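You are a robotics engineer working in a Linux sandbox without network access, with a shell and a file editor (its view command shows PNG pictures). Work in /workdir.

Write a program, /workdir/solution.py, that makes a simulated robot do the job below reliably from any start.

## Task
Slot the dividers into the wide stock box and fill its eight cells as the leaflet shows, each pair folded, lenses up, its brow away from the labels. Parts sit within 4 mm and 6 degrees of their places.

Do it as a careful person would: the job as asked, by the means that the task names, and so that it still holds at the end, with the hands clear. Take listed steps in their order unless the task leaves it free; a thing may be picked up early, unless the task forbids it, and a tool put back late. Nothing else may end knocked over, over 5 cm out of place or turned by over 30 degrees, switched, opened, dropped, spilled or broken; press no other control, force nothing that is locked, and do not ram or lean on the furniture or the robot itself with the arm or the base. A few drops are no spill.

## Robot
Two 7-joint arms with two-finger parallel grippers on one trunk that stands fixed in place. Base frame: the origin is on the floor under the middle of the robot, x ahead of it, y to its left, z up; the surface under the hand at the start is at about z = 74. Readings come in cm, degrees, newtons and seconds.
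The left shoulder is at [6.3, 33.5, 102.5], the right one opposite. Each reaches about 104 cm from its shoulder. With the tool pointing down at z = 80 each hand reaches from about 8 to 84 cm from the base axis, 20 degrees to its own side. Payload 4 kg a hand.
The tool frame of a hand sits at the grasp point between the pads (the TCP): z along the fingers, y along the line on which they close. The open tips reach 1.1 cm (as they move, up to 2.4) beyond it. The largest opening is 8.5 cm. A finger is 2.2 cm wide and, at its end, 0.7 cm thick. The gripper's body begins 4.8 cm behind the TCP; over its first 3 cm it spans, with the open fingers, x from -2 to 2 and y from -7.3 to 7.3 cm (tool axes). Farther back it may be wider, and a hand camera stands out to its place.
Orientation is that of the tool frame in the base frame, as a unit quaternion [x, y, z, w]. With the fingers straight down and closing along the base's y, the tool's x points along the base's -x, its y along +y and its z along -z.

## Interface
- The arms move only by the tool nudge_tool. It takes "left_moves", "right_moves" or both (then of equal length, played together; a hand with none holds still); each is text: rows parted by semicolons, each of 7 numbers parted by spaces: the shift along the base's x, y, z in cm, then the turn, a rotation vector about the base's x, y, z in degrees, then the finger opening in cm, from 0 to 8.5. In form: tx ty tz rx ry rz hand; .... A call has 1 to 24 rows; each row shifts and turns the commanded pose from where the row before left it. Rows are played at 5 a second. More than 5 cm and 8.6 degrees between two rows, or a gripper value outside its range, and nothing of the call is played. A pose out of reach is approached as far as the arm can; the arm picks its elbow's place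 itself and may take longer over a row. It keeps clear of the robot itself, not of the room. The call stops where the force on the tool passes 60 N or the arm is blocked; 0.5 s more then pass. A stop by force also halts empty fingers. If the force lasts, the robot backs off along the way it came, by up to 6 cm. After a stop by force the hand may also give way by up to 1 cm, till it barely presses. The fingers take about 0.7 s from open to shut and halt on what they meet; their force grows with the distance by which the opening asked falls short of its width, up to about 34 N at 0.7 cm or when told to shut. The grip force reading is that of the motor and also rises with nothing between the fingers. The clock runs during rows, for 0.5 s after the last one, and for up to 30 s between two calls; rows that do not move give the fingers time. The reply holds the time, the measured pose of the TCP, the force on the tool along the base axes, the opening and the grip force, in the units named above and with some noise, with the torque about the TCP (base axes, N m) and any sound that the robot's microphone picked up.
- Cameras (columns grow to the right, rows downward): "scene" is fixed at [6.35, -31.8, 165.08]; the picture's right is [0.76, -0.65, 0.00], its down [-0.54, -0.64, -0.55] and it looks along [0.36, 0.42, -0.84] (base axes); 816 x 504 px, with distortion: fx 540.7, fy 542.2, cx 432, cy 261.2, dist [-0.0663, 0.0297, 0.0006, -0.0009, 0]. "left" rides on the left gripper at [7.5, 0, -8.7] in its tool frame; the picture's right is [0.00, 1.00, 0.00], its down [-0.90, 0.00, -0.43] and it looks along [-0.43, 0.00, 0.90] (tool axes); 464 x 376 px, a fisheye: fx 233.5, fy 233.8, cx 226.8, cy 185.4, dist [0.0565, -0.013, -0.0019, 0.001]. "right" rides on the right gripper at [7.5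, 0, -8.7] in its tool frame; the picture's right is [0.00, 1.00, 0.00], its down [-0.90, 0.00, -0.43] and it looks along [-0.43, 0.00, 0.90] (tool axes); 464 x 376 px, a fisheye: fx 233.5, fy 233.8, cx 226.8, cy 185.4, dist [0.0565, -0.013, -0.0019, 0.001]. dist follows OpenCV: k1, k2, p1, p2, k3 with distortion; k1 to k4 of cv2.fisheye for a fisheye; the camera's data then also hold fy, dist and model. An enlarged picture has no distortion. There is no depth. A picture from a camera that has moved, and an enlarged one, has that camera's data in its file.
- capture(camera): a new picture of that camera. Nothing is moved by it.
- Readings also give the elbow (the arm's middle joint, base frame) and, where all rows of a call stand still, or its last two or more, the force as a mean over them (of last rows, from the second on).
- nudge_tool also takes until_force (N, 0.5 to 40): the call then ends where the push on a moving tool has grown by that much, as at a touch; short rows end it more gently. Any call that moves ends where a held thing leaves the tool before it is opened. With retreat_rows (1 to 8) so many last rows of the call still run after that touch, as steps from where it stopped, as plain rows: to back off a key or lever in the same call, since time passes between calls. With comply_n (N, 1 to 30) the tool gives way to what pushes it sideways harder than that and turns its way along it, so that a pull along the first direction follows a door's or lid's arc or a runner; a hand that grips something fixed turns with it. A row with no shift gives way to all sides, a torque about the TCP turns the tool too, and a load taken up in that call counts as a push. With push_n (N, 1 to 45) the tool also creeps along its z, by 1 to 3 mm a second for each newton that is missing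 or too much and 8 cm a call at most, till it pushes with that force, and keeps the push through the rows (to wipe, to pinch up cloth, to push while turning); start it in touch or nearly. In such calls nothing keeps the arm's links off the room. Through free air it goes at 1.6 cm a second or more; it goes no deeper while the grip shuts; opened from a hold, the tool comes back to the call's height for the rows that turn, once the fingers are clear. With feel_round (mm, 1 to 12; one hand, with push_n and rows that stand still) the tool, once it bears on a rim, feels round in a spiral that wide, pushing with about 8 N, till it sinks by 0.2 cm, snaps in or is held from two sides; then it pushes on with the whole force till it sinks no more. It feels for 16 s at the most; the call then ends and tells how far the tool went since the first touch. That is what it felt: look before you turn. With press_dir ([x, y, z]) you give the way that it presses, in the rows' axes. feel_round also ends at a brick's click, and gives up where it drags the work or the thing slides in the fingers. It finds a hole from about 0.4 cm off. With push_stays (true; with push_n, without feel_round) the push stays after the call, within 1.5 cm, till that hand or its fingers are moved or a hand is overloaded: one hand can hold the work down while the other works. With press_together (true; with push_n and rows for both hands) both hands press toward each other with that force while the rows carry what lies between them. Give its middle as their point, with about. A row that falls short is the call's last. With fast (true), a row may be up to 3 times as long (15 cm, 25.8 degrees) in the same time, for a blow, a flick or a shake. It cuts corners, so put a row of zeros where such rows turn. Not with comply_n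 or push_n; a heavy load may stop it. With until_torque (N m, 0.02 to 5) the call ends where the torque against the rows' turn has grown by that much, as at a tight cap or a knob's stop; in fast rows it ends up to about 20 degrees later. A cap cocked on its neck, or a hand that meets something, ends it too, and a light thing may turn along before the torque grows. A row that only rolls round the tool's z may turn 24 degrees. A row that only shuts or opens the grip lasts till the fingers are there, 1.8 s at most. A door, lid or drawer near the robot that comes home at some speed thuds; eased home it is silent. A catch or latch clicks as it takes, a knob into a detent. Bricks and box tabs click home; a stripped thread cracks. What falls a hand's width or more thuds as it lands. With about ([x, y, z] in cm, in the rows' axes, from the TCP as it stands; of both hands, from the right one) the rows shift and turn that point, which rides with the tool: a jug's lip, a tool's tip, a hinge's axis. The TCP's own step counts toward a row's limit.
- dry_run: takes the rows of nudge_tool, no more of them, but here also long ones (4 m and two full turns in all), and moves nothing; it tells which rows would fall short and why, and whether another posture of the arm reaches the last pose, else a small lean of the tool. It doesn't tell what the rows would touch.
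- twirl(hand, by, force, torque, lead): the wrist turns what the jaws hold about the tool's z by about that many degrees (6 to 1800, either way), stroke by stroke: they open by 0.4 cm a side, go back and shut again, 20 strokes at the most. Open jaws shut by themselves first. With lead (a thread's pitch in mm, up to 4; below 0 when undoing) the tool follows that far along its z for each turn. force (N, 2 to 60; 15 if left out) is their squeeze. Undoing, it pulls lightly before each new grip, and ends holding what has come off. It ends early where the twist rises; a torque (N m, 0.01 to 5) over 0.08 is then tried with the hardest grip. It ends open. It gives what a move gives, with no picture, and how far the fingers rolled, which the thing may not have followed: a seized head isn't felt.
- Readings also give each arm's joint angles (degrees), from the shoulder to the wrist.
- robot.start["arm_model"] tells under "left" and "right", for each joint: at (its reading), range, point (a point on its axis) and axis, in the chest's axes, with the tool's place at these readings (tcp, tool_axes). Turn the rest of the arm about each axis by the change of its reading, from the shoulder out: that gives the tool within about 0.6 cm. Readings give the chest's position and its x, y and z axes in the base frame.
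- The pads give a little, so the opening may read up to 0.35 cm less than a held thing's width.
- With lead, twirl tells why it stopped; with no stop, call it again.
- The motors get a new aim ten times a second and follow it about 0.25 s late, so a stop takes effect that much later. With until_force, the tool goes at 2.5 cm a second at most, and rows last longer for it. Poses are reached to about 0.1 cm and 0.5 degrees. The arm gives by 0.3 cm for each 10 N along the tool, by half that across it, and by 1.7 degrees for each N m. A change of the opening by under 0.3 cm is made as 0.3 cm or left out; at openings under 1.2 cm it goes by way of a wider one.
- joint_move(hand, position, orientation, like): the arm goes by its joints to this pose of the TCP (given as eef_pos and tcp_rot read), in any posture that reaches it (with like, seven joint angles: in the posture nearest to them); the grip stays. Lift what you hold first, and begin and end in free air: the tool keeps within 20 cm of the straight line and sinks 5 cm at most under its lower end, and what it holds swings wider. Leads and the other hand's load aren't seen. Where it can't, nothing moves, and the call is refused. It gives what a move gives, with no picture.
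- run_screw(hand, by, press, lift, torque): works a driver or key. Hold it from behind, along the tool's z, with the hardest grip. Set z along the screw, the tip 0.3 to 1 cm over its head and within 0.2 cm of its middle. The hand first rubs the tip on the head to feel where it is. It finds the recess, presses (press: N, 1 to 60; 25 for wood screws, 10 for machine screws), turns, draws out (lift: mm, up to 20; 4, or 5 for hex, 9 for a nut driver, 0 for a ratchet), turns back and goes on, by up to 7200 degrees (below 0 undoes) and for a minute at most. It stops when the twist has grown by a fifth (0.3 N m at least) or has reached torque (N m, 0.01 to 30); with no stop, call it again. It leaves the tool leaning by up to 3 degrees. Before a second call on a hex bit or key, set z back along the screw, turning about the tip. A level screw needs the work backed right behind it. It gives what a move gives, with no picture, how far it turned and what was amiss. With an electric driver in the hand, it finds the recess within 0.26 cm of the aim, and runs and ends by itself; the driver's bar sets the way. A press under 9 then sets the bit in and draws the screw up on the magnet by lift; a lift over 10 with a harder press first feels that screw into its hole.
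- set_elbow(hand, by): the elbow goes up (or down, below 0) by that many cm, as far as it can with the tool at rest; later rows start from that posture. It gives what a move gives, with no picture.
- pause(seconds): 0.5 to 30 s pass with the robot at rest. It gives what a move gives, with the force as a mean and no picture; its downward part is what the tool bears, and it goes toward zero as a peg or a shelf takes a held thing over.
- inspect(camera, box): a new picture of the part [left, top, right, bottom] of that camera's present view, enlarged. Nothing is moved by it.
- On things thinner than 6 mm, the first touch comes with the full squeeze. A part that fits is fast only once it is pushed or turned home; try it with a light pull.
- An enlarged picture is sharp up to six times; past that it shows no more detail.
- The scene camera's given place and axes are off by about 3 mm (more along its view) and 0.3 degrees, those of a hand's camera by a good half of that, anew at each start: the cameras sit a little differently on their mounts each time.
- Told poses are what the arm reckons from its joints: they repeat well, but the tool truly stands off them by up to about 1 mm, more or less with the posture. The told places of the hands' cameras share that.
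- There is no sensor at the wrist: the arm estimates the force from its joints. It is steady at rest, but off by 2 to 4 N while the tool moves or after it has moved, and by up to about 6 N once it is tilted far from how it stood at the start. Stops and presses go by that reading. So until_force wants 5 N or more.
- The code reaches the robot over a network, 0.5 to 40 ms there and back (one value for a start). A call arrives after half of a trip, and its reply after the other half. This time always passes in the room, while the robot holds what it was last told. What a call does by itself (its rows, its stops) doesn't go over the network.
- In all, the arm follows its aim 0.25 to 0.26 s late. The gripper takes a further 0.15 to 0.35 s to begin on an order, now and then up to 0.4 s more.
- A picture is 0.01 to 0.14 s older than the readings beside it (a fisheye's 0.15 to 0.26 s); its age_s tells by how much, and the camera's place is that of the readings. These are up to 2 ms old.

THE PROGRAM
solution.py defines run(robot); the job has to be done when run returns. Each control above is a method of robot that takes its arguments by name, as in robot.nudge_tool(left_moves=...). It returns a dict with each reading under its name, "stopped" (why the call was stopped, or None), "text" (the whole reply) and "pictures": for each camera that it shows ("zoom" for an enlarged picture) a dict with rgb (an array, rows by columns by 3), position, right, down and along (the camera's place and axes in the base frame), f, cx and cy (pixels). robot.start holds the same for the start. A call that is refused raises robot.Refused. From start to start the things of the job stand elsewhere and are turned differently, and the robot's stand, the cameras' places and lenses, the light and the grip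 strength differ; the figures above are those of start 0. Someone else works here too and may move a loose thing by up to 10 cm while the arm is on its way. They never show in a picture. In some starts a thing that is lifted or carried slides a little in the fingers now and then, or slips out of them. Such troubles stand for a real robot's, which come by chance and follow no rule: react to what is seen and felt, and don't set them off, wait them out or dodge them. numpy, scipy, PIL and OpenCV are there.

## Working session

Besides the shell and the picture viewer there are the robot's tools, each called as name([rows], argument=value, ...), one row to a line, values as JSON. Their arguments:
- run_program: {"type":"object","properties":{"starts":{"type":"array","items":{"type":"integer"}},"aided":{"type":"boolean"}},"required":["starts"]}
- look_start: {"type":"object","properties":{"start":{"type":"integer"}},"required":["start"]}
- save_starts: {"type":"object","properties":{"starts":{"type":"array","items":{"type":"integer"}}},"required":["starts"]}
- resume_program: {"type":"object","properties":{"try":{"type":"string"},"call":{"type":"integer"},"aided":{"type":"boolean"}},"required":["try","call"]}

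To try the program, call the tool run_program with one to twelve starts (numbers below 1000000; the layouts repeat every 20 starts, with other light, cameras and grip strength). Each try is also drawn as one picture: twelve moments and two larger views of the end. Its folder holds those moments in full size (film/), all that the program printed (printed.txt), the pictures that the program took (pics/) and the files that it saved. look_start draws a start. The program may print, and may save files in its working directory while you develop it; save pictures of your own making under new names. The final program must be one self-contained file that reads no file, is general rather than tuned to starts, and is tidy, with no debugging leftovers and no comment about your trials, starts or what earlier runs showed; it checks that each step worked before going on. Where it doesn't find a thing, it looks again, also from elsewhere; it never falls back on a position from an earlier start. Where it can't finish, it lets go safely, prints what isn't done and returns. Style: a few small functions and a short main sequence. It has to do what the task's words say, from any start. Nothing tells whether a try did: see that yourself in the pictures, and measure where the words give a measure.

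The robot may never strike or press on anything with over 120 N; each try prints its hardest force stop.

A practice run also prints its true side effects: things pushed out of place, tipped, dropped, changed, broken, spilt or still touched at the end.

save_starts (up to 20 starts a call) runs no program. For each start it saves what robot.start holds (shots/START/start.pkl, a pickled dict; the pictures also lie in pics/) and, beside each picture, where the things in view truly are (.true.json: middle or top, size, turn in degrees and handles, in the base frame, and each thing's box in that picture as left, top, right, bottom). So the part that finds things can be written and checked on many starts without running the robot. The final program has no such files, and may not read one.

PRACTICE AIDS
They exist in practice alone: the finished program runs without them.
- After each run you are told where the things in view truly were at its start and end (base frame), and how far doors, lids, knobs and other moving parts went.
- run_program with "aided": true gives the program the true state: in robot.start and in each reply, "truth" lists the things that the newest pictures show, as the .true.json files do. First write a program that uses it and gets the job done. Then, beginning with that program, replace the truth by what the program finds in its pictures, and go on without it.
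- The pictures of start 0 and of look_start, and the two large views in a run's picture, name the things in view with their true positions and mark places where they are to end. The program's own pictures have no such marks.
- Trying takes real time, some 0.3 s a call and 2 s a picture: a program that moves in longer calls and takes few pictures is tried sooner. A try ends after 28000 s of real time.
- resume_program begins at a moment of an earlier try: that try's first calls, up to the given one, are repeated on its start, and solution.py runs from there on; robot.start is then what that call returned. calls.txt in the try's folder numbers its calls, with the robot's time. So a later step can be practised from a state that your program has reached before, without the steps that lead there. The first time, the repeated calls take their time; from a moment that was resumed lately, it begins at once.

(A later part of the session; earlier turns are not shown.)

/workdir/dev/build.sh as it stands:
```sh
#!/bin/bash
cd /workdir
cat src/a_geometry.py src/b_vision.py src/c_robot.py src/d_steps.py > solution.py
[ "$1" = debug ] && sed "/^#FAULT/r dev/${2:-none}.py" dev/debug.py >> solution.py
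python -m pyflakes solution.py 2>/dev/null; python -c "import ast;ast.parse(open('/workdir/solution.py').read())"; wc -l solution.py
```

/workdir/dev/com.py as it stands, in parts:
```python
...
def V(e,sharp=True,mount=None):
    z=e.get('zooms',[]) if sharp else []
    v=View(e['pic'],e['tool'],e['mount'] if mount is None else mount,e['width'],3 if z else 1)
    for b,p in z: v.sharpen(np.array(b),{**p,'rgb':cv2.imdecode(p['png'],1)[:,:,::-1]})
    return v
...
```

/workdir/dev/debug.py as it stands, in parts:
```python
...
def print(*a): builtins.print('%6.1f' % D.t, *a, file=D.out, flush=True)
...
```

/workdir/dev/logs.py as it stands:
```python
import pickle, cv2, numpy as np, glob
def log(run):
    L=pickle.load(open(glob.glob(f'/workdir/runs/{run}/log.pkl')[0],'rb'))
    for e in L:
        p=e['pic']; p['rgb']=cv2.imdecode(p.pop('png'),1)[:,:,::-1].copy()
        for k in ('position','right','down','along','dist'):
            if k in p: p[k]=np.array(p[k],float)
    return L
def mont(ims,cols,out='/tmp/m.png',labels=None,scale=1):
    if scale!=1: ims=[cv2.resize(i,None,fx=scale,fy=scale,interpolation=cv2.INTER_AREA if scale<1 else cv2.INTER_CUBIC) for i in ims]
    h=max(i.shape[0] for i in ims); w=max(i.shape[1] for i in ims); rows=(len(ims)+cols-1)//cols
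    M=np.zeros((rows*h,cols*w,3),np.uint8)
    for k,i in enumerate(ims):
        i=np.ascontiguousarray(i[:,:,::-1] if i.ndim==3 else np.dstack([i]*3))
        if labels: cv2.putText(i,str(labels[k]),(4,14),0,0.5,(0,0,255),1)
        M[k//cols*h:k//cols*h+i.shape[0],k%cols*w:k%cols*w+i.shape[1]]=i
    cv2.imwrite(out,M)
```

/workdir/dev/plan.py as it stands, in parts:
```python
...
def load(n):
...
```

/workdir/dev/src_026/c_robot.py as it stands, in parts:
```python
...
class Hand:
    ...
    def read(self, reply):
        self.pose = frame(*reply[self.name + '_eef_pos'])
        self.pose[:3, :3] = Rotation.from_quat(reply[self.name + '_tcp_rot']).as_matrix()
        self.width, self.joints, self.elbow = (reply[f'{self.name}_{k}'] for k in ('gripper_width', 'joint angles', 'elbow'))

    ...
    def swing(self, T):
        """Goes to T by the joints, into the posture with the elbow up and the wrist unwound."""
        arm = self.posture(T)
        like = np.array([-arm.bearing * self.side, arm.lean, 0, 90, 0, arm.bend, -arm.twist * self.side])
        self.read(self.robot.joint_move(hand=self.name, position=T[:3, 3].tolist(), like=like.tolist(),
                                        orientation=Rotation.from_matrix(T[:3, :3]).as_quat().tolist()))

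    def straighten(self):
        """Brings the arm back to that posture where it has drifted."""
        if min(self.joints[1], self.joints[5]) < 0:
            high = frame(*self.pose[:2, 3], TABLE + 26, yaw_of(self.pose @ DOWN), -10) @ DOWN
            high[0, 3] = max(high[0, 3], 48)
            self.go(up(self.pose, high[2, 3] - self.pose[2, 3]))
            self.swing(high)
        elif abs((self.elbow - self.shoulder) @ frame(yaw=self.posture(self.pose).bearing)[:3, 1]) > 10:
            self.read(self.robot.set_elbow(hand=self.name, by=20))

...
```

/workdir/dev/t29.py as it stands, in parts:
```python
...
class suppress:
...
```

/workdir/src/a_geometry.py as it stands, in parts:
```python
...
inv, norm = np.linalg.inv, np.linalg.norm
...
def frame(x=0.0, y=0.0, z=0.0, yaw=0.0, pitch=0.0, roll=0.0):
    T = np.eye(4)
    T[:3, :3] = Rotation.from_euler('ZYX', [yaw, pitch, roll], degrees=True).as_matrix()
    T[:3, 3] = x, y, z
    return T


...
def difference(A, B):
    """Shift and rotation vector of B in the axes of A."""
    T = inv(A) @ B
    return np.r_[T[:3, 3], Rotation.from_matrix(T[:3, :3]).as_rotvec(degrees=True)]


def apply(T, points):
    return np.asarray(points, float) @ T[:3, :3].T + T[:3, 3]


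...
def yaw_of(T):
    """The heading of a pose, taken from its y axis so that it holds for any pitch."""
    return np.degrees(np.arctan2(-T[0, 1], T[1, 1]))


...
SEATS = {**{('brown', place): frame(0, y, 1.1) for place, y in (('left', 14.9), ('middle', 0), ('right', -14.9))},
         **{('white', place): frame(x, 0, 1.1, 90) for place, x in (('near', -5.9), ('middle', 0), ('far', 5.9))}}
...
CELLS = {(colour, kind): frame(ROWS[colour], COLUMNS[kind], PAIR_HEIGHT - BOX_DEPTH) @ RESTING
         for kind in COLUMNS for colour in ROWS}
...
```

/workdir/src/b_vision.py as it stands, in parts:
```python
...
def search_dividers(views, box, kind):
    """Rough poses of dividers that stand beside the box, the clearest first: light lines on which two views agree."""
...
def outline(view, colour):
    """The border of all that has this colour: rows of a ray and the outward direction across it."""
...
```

View /tmp/m.png

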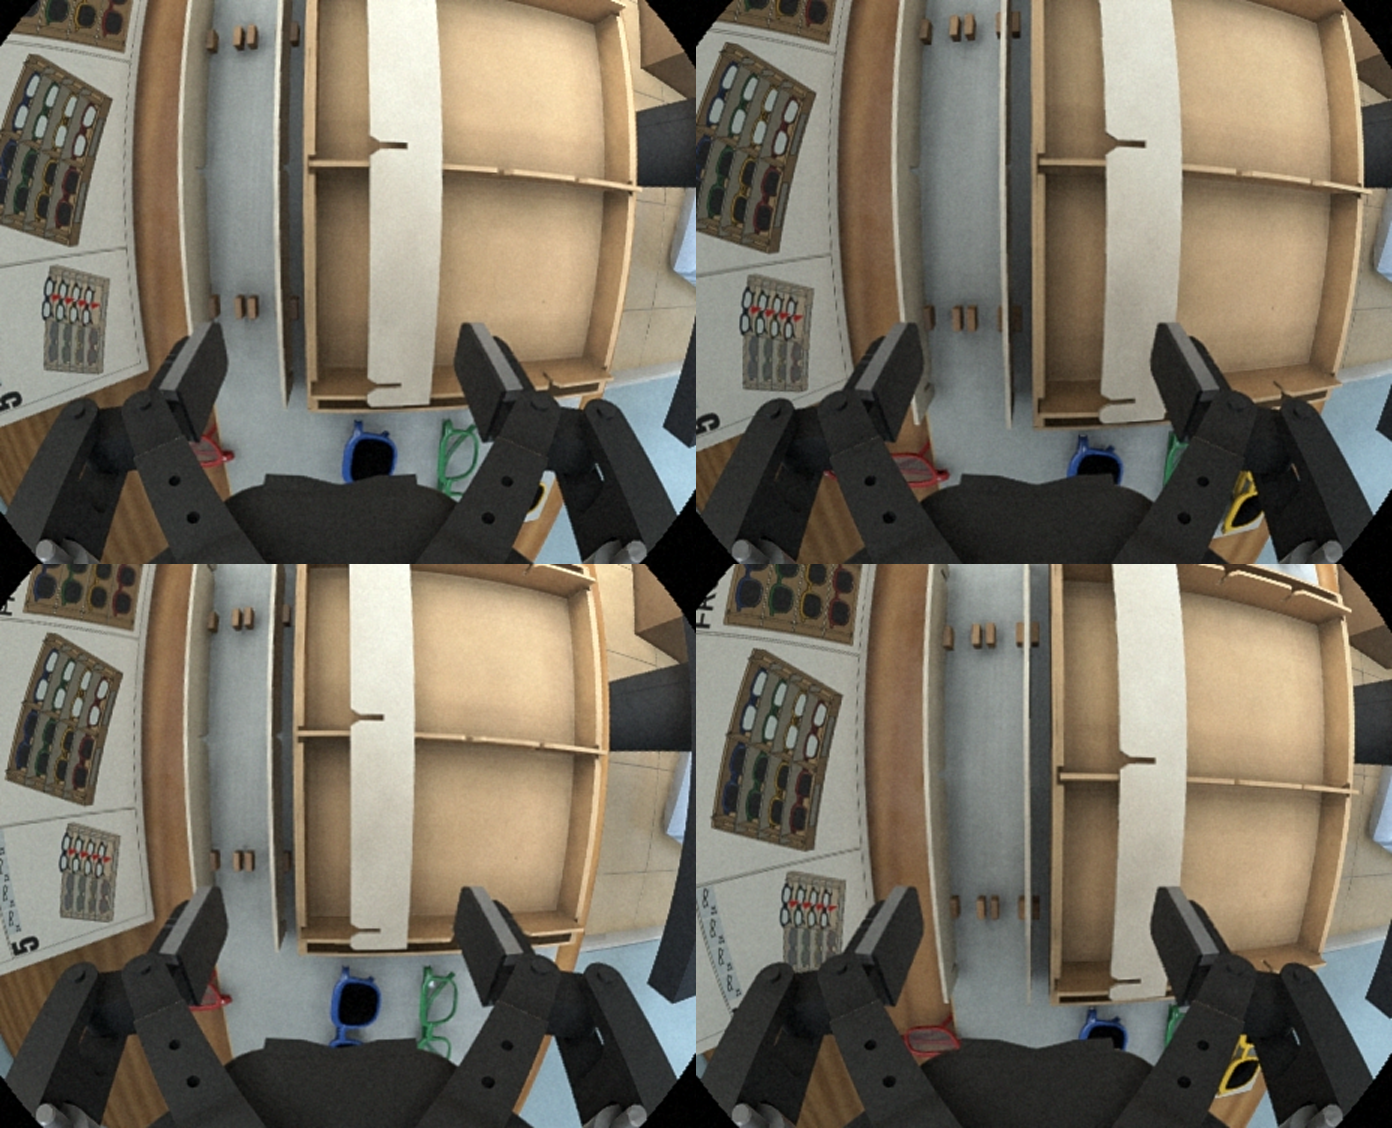

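```bash
cd /workdir; cat > dev/t46.py <<'EOF'
exec(open('/workdir/dev/com.py').read())
import glob,os
for d in sorted(sum((glob.glob('/workdir/runs/%s_*'%n) for n in sys.argv[1:]),[])):
    run=os.path.basename(d)
    if not os.path.exists(d+'/log.pkl'): continue
    L=log(run); idx=[i for i,e in enumerate(L) if e['tag']=='survey']
    idx=[i for i in idx if i<idx[0]+10]
    views=[V(L[i]) for i in idx]; box=L[idx[-1]+1]['box']
    tr={}
    for i in idx:
        for t in L[i]['truth']:
            if 'divider' in t['name']: tr[(t['name'],tuple(np.round(t['centre'])))]=t
    s=''
    for kind in ('brown','white'):
        found=search_dividers(views,box,kind)
        out=[]
        for T in found:
            e=min((apply(inv(T),t['centre'])[:2] for t in tr.values() if t['name'].startswith(kind)),key=lambda v:abs(v[1]))
            out.append('%.1f/%.1f'%tuple(e) if abs(e[1])<0.9 and abs(e[0])<8 else 'FALSE%s'%np.round((inv(box)@T)[:2,3],1))
        s+=' %s %s'%(kind[0],' '.join(out))
    print(run[4:],s); outline.cache_clear()
EOF
python dev/t46.py 022 027 028 2>&1 | cut -c1-170
```

```text
start80  b -0.1/-0.0 -1.3/0.1 -2.7/0.1 w -0.1/0.4 -1.7/0.4 0.7/0.3
start91  b -1.6/-0.1 -3.2/-0.1 -0.2/0.3 w -0.7/0.2 -0.1/0.2 0.2/-0.2
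start92  b -2.4/-0.0 -0.3/0.1 -1.0/-0.0 w 0.1/0.2 0.2/-0.1 0.6/0.2
start93  b -2.1/-0.1 -0.7/-0.1 -1.7/0.0 w 0.0/0.3 0.1/0.3 0.3/-0.1
start94  b -3.0/-0.1 -0.1/0.1 -0.2/0.2 w 0.1/0.2 2.8/-0.0 1.6/-0.0
start97  b -0.7/0.1 -1.9/0.1 -1.9/0.1 w -0.1/0.4 -0.1/0.4 -0.1/0.3
start103  b -0.2/-0.2 -2.0/-0.1 -0.2/-0.2 w -0.2/0.3 -0.7/0.3 0.1/0.2
start105  b -1.0/0.1 -3.2/0.1 -1.2/0.2 w 0.5/0.2 0.4/0.3 0.2/-0.1
start106  b -1.4/-0.1 -1.0/-0.1 -0.7/0.1 w 0.0/0.3 0.1/-0.2 0.2/0.2
start107  b -1.9/-0.0 -2.4/-0.0 -1.8/0.1 w -0.3/0.2 1.2/0.1 2.2/0.1
start108  b -2.2/-0.0 -0.2/0.1 -3.5/-0.0 w 0.2/0.2 3.0/-0.0 -2.5/0.1
start109  b -1.1/-0.1 -1.7/-0.1 -1.3/0.0 w 0.1/0.3 0.3/0.3 0.5/0.3
start112  b -1.0/-0.0 -0.7/-0.0 -0.0/-0.1 w -0.0/0.2 0.3/0.0 0.2/0.0
start113  b -0.9/-0.1 -1.9/-0.1 -2.6/-0.0 w -0.3/0.3 0.0/0.2 -0.3/0.2
start114  b -2.7/0.0 -1.9/0.0 -1.1/0.3 w 0.8/0.2 0.9/-0.0 3.5/-0.1
start116  b -0.1/-0.0 -0.2/0.1 -2.8/-0.0 w 0.3/0.1 0.3/0.1 -0.2/0.2
start100  b -1.2/-0.1 -2.9/-0.1 -1.2/-0.1 w 0.2/0.3 -0.1/0.2 0.7/-0.2
start101  b -0.4/-0.1 -1.2/-0.0 -2.4/-0.1 w 0.0/0.2 -0.0/-0.1 1.2/-0.1
start102  b -1.8/0.0 -0.3/0.1 -1.6/0.0 w 0.1/0.2 0.1/0.2 0.9/-0.2
start104  b -1.0/-0.0 -3.4/-0.1 -0.1/0.1 w -0.0/0.2 0.0/0.3 0.6/-0.2
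start108  b -0.6/-0.0 -2.3/-0.0 -0.3/0.3 w 0.1/0.2 3.9/-0.0 0.2/0.2
start110  b -1.4/0.1 -1.7/0.0 -0.4/0.2 w 0.3/0.2 0.8/0.2 0.5/-0.1
start111  b -0.6/-0.0 -1.3/-0.0 -0.1/0.2 w -0.4/0.3 -0.5/0.3 0.5/-0.1
start114  b -1.2/0.1 -0.7/0.1 -0.5/0.4 w 0.3/0.2 2.3/0.0 1.7/0.0
start115  b -0.5/-0.1 -0.4/0.0 -2.9/0.1 w -0.0/0.2 0.3/0.2 0.3/-0.2
start117  b -1.9/-0.1 -0.8/-0.1 -0.2/0.0 w -0.0/0.2 0.1/0.2 -0.0/-0.2
start118  b -2.2/-0.1 -2.1/0.0 -0.1/0.0 w -0.1/0.3 -0.0/0.3 -0.0/0.3
start119  b -0.8/0.0 -1.8/-0.1 -1.3/0.1 w 0.1/0.2 0.1/0.2 -0.6/-0.3
```

```bash
cd /workdir; python - <<'EOF'
p='src/c_robot.py'; s=open(p).read()
old=s[s.index("        self.read(self.robot.joint_move("):s.index("    def straighten")]
new='''        with suppress(self.robot.Refused):
            self.read(self.robot.joint_move(hand=self.name, position=T[:3, 3].tolist(), like=like.tolist(),
                                            orientation=Rotation.from_matrix(T[:3, :3]).as_quat().tolist()))

'''
s=s.replace(old,new); open(p,'w').write(s)
EOF
cat > dev/t47.py <<'EOF'
exec(open('/workdir/dev/com.py').read())
import glob,os,pickle
A=[]
for d in sorted(sum((glob.glob('/workdir/runs/%s_*'%n) for n in sys.argv[1:]),[])):
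    if 'Done' not in open(d+'/out.txt').read(): continue
    L=pickle.load(open(d+'/log.pkl','rb')); K={}
    for e in L:
        for t in e['truth']:
            if 'divider' not in t['name']: K[t['name']]=t
    b=K['wide stock box']; B=frame(*b['centre'][:2],78.4,(b['yaw']+45)%90-45)
    E=[]
    for name,C in CELLS.items():
        t=K[' '.join(name)]; e=apply(inv(B),t['centre'])-C[:3,3]; E.append([*e,(t['yaw']+90-yaw_of(B)+180)%360-180,t['tilt']])
    E=np.array(E); A.append(E); r=norm(E[:,:2],axis=1)
    print(os.path.basename(d)[4:],'max r %.2f'%r.max(),'yaw %.1f'%abs(E[:,3]).max(),'tilt %.0f'%E[:,4].max(),'mean',E[:,:3].mean(0))
A=np.array(A); print(A.mean(0)); print(A.std(0)); r=norm(A[...,:2],axis=2).ravel(); print(np.sort(r)[-10:], r.mean())
EOF
python dev/t47.py 027 028
```

```text
start103 max r 0.38 yaw 1.0 tilt 5 mean [-0.02  0.2  -0.  ]
start105 max r 0.21 yaw 1.0 tilt 5 mean [ 0.03 -0.01 -0.  ]
start106 max r 0.35 yaw 1.0 tilt 5 mean [-0.05  0.21 -0.  ]
start107 max r 0.21 yaw 1.0 tilt 5 mean [ 0.03  0.07 -0.  ]
start109 max r 0.21 yaw 1.0 tilt 5 mean [ 0.01 -0.07 -0.  ]
start112 max r 0.22 yaw 1.0 tilt 5 mean [-0.05  0.13 -0.  ]
start113 max r 0.16 yaw 0.0 tilt 5 mean [-0.02 -0.05 -0.  ]
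start116 max r 0.20 yaw 1.0 tilt 5 mean [ 0.04 -0.   -0.  ]
start100 max r 0.21 yaw 1.0 tilt 5 mean [-0.01  0.09 -0.  ]
start102 max r 0.38 yaw 1.0 tilt 5 mean [-0.09 -0.04 -0.  ]
start104 max r 0.34 yaw 1.0 tilt 5 mean [-0.04  0.12 -0.  ]
start108 max r 0.25 yaw 1.0 tilt 5 mean [ 0.04  0.16 -0.  ]
start111 max r 0.20 yaw 1.0 tilt 5 mean [ 0.01  0.09 -0.  ]
start114 max r 0.35 yaw 2.0 tilt 5 mean [-0.01  0.06 -0.  ]
start115 max r 0.25 yaw 1.0 tilt 5 mean [-0.01  0.12 -0.  ]
start117 max r 0.27 yaw 1.0 tilt 5 mean [ 0.05 -0.16 -0.  ]
start118 max r 0.25 yaw 1.0 tilt 5 mean [ 0.01  0.04 -0.  ]
start119 max r 0.29 yaw 1.0 tilt 5 mean [-0.12  0.14 -0.  ]
[[ 0.02 -0.04 -0.   -0.28  5.  ]
 [-0.03  0.06 -0.   -0.28  5.  ]
 [-0.05  0.01 -0.   -0.06  5.  ]
 [ 0.03  0.08 -0.    0.06  5.  ]
 [-0.    0.1  -0.    0.06  5.  ]
 [-0.02  0.07 -0.    0.17  5.  ]
 [-0.03  0.14 -0.   -0.11  5.  ]
 [-0.02  0.06 -0.    0.17  5.  ]]
[[0.09 0.11 0.   0.73 0.  ]
 [0.1  0.12 0.   0.45 0.  ]
 [0.1  0.14 0.   0.7  0.  ]
 [0.09 0.15 0.   0.4  0.  ]
 [0.09 0.1  0.   0.52 0.  ]
 [0.09 0.11 0.   0.76 0.  ]
 [0.09 0.13 0.   0.57 0.  ]
 [0.11 0.14 0.   0.37 0.  ]]
[0.29 0.29 0.34 0.35 0.35 0.35 0.38 0.38 0.38 0.38] 0.1580226348391567
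```

```bash
cd /workdir; cat > dev/t48.py <<'EOF'
exec(open('/workdir/dev/com.py').read())
import glob,os,pickle
for d in sorted(sum((glob.glob('/workdir/runs/%s_*'%n) for n in sys.argv[1:]),[])):
    txt=open(d+'/out.txt').read()
    if 'Done' not in txt: continue
    L=pickle.load(open(d+'/log.pkl','rb')); K={}
    for e in L:
        for t in e['truth']:
            if 'divider' not in t['name']: K[t['name']]=t
    b=K['wide stock box']; 
    D=[t for t in L[-3]['truth'] if 'divider' in t['name']]
    br=sorted([t['centre'] for t in D if 'brown' in t['name']],key=lambda c:c[1]); 
    yaw=(b['yaw']+45)%90-45
    if len(br)==3: yaw=np.degrees(np.arctan2(br[0][0]-br[2][0],br[2][1]-br[0][1]))
    B=frame(*b['centre'][:2],78.4,yaw)
    dv=np.array([apply(inv(B),t['centre'])[:2] for t in D if 'brown' in t['name']])
    E=np.array([apply(inv(B),K[' '.join(n)]['centre'])-C[:3,3] for n,C in CELLS.items()])
    print(os.path.basename(d)[9:],'yaw %.1f'%yaw,'browns y',np.sort(dv[:,1]),'y',E[:,1],'x max %.2f'%abs(E[:,0]).max())
print(b)
EOF
python dev/t48.py 027 028
```

```text
103 yaw -0.8 browns y [-14.5   0.3  15.2] y [0.17 0.09 0.01 0.23 0.17 0.39 0.31 0.23] x max 0.15
105 yaw -0.6 browns y [-14.9   0.   14.9] y [-0.16 -0.02 -0.08  0.16 -0.06 -0.02  0.02  0.06] x max 0.18
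106 yaw -0.2 browns y [-14.6   0.2  15.2] y [0.08 0.26 0.24 0.12 0.28 0.16 0.34 0.22] x max 0.13
107 yaw 1.0 browns y [-14.7   0.1  15. ] y [ 0.1  0.2 -0.1  0.1  0.1  0.1  0.1 -0. ] x max 0.18
109 yaw 0.2 browns y [-14.9   0.   14.9] y [-0.08  0.04 -0.14 -0.12 -0.08 -0.06 -0.04 -0.12] x max 0.18
112 yaw 0.6 browns y [-14.7   0.2  15.1] y [-0.04  0.22  0.08  0.14  0.26  0.12  0.18  0.04] x max 0.17
113 yaw -0.4 browns y [-14.9   0.   14.9] y [ 0.01 -0.03 -0.17 -0.11  0.11 -0.13  0.03 -0.11] x max 0.10
116 yaw 1.0 browns y [-14.8  -0.   14.9] y [-0.2  0.   0.  -0.1  0.1 -0.   0.1  0.1] x max 0.13
100 yaw -0.2 browns y [-14.7   0.1  15. ] y [-0.02  0.06  0.14  0.12  0.18  0.06  0.14  0.02] x max 0.18
102 yaw 0.4 browns y [-14.8  -0.   14.9] y [-0.01 -0.17 -0.13  0.01  0.09  0.03 -0.03 -0.09] x max 0.30
104 yaw 11.2 browns y [-14.77   0.12  15.  ] y [0.09 0.14 0.02 0.03 0.09 0.24 0.19 0.18] x max 0.27
108 yaw -0.4 browns y [-14.7   0.2  15.1] y [ 0.21  0.17  0.23 -0.01  0.31  0.17  0.23 -0.01] x max 0.10
111 yaw -1.0 browns y [-14.7   0.1  15. ] y [ 0.  -0.   0.1  0.   0.2  0.1  0.2  0.1] x max 0.12
114 yaw 0.6 browns y [-14.8   0.1  15. ] y [-0.14  0.02  0.08  0.24  0.16  0.02  0.08  0.04] x max 0.17
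115 yaw 12.2 browns y [-14.73   0.2   15.04] y [ 0.08  0.19  0.05 -0.01  0.21  0.15  0.2   0.08] x max 0.16
117 yaw -0.8 browns y [-15.   -0.1  14.8] y [-0.23 -0.21 -0.19 -0.17 -0.13 -0.11 -0.09 -0.17] x max 0.15
118 yaw -0.4 browns y [-14.9  -0.   14.9] y [-0.09  0.07 -0.17  0.19  0.11  0.07  0.13 -0.01] x max 0.20
119 yaw 0.0 browns y [-14.7   0.2  15.1] y [-0.05  0.25  0.05  0.15  0.15  0.15  0.25  0.15] x max 0.25
{'name': 'wide stock box', 'centre': [49.9, 9.3, 76.6], 'size': [33.8, 24.7, 3.5], 'yaw': -90.0, 'tilt': 0, 'foot_top_z': [74.9, 78.4]}
```

```bash
cd /workdir; cat > dev/t47.py <<'EOF'
exec(open('/workdir/dev/com.py').read())
import glob,os,pickle
A=[]
for d in sorted(sum((glob.glob('/workdir/runs/%s_*'%n) for n in sys.argv[1:]),[])):
    if 'Done' not in open(d+'/out.txt').read(): continue
    L=pickle.load(open(d+'/log.pkl','rb')); K={}; D={}
    for e in L[-8:]:
        for t in e['truth']:
            if 'divider' not in t['name']: K[t['name']]=t
            else:
                c=inv(L[-1]['box'])@np.r_[t['centre'],1]; D[min((s for s in SEATS if s[0] in t['name']),key=lambda s:norm(SEATS[s][:2,3]-c[:2]))]=t['centre'][:2]
    p=np.array([SEATS[s][:2,3] for s in D])@[1,1j]; q=np.array(list(D.values()))@[1,1j]
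    a=np.angle(np.vdot(p-p.mean(),q-q.mean())); c=q.mean()-p.mean()*np.exp(1j*a); B=frame(c.real,c.imag,78.4,np.degrees(a))
    E=[]
    for name,C in CELLS.items():
        t=K[' '.join(name)]; e=apply(inv(B),t['centre'])-C[:3,3]; E.append([*e,(t['yaw']+90-yaw_of(B)+180)%360-180,t['tilt']])
    E=np.array(E); A.append(E); r=norm(E[:,:2],axis=1)
    print(os.path.basename(d)[9:],len(D),'max r %.2f'%r.max(),'yaw %.1f'%abs(E[:,3]).max(),'tilt %.0f'%E[:,4].max(),'mean',E[:,:2].mean(0),'box est',difference(B,L[-1]['box'])[[0,1,2,5]])
A=np.array(A); print(np.c_[A.mean(0)[:,:2],A.std(0)[:,:2]]); r=norm(A[...,:2],axis=2).ravel(); print(np.sort(r)[-10:], r.mean())
EOF
python dev/t47.py 027 028
```

```text
103 6 max r 0.34 yaw 1.7 tilt 5 mean [ 0.08 -0.15] box est [ 0.11  0.06 -0.06  0.18]
105 6 max r 0.22 yaw 0.6 tilt 5 mean [-0.02 -0.03] box est [ 0.03 -0.03 -0.11 -0.17]
106 6 max r 0.19 yaw 0.8 tilt 5 mean [-0.02 -0.05] box est [-0.05 -0.18 -0.04 -0.23]
107 6 max r 0.24 yaw 0.9 tilt 5 mean [ 0.01 -0.06] box est [ 0.    0.03 -0.08  0.13]
109 6 max r 0.25 yaw 0.8 tilt 5 mean [-0.04 -0.07] box est [-0.02 -0.08 -0.06 -0.1 ]
112 6 max r 0.24 yaw 0.6 tilt 5 mean [-0.07 -0.06] box est [-0.04  0.02  0.02  0.1 ]
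113 6 max r 0.19 yaw 0.3 tilt 5 mean [-0.02 -0.05] box est [0.09 0.06 0.04 0.28]
116 6 max r 0.27 yaw 1.0 tilt 5 mean [-0.01 -0.07] box est [-0.02  0.11 -0.05  0.28]
100 6 max r 0.21 yaw 1.2 tilt 5 mean [ 0.02 -0.05] box est [ 0.04  0.06 -0.08  0.03]
102 6 max r 0.32 yaw 1.4 tilt 5 mean [-0.04 -0.07] box est [ 0.02  0.06 -0.1   0.34]
104 6 max r 0.35 yaw 0.8 tilt 5 mean [ 0.04 -0.01] box est [ 0.02 -0.09 -0.11  0.23]
108 6 max r 0.23 yaw 0.6 tilt 5 mean [ 0.04 -0.05] box est [ 0.01  0.03 -0.08  0.06]
111 6 max r 0.19 yaw 1.0 tilt 5 mean [-0.02 -0.06] box est [-0.07  0.08 -0.19  0.32]
114 6 max r 0.29 yaw 1.6 tilt 5 mean [ 0.   -0.05] box est [ 0.08  0.01 -0.14 -0.07]
115 6 max r 0.19 yaw 0.8 tilt 5 mean [ 0.   -0.06] box est [-0.07 -0.03 -0.02  0.07]
117 6 max r 0.17 yaw 0.7 tilt 5 mean [-0.02 -0.08] box est [-0.03  0.01 -0.04  0.  ]
118 6 max r 0.26 yaw 0.6 tilt 5 mean [0.06 0.  ] box est [ 0.12  0.04 -0.08  0.09]
119 6 max r 0.25 yaw 1.0 tilt 5 mean [-0.02 -0.06] box est [-0.1   0.09 -0.18  0.01]
[[ 0.02 -0.13  0.09  0.08]
 [-0.03 -0.05  0.09  0.09]
 [-0.06 -0.12  0.09  0.09]
 [ 0.02 -0.07  0.08  0.11]
 [ 0.02  0.01  0.06  0.07]
 [ 0.01 -0.04  0.08  0.05]
 [ 0.    0.01  0.06  0.04]
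 [ 0.01 -0.08  0.13  0.07]]
[0.24 0.25 0.25 0.26 0.27 0.27 0.29 0.32 0.34 0.35] 0.12165000226166144
```

```bash
cd /workdir; dev/build.sh debug; cp -r src dev/src_029
```

```text
1211 solution.py
```

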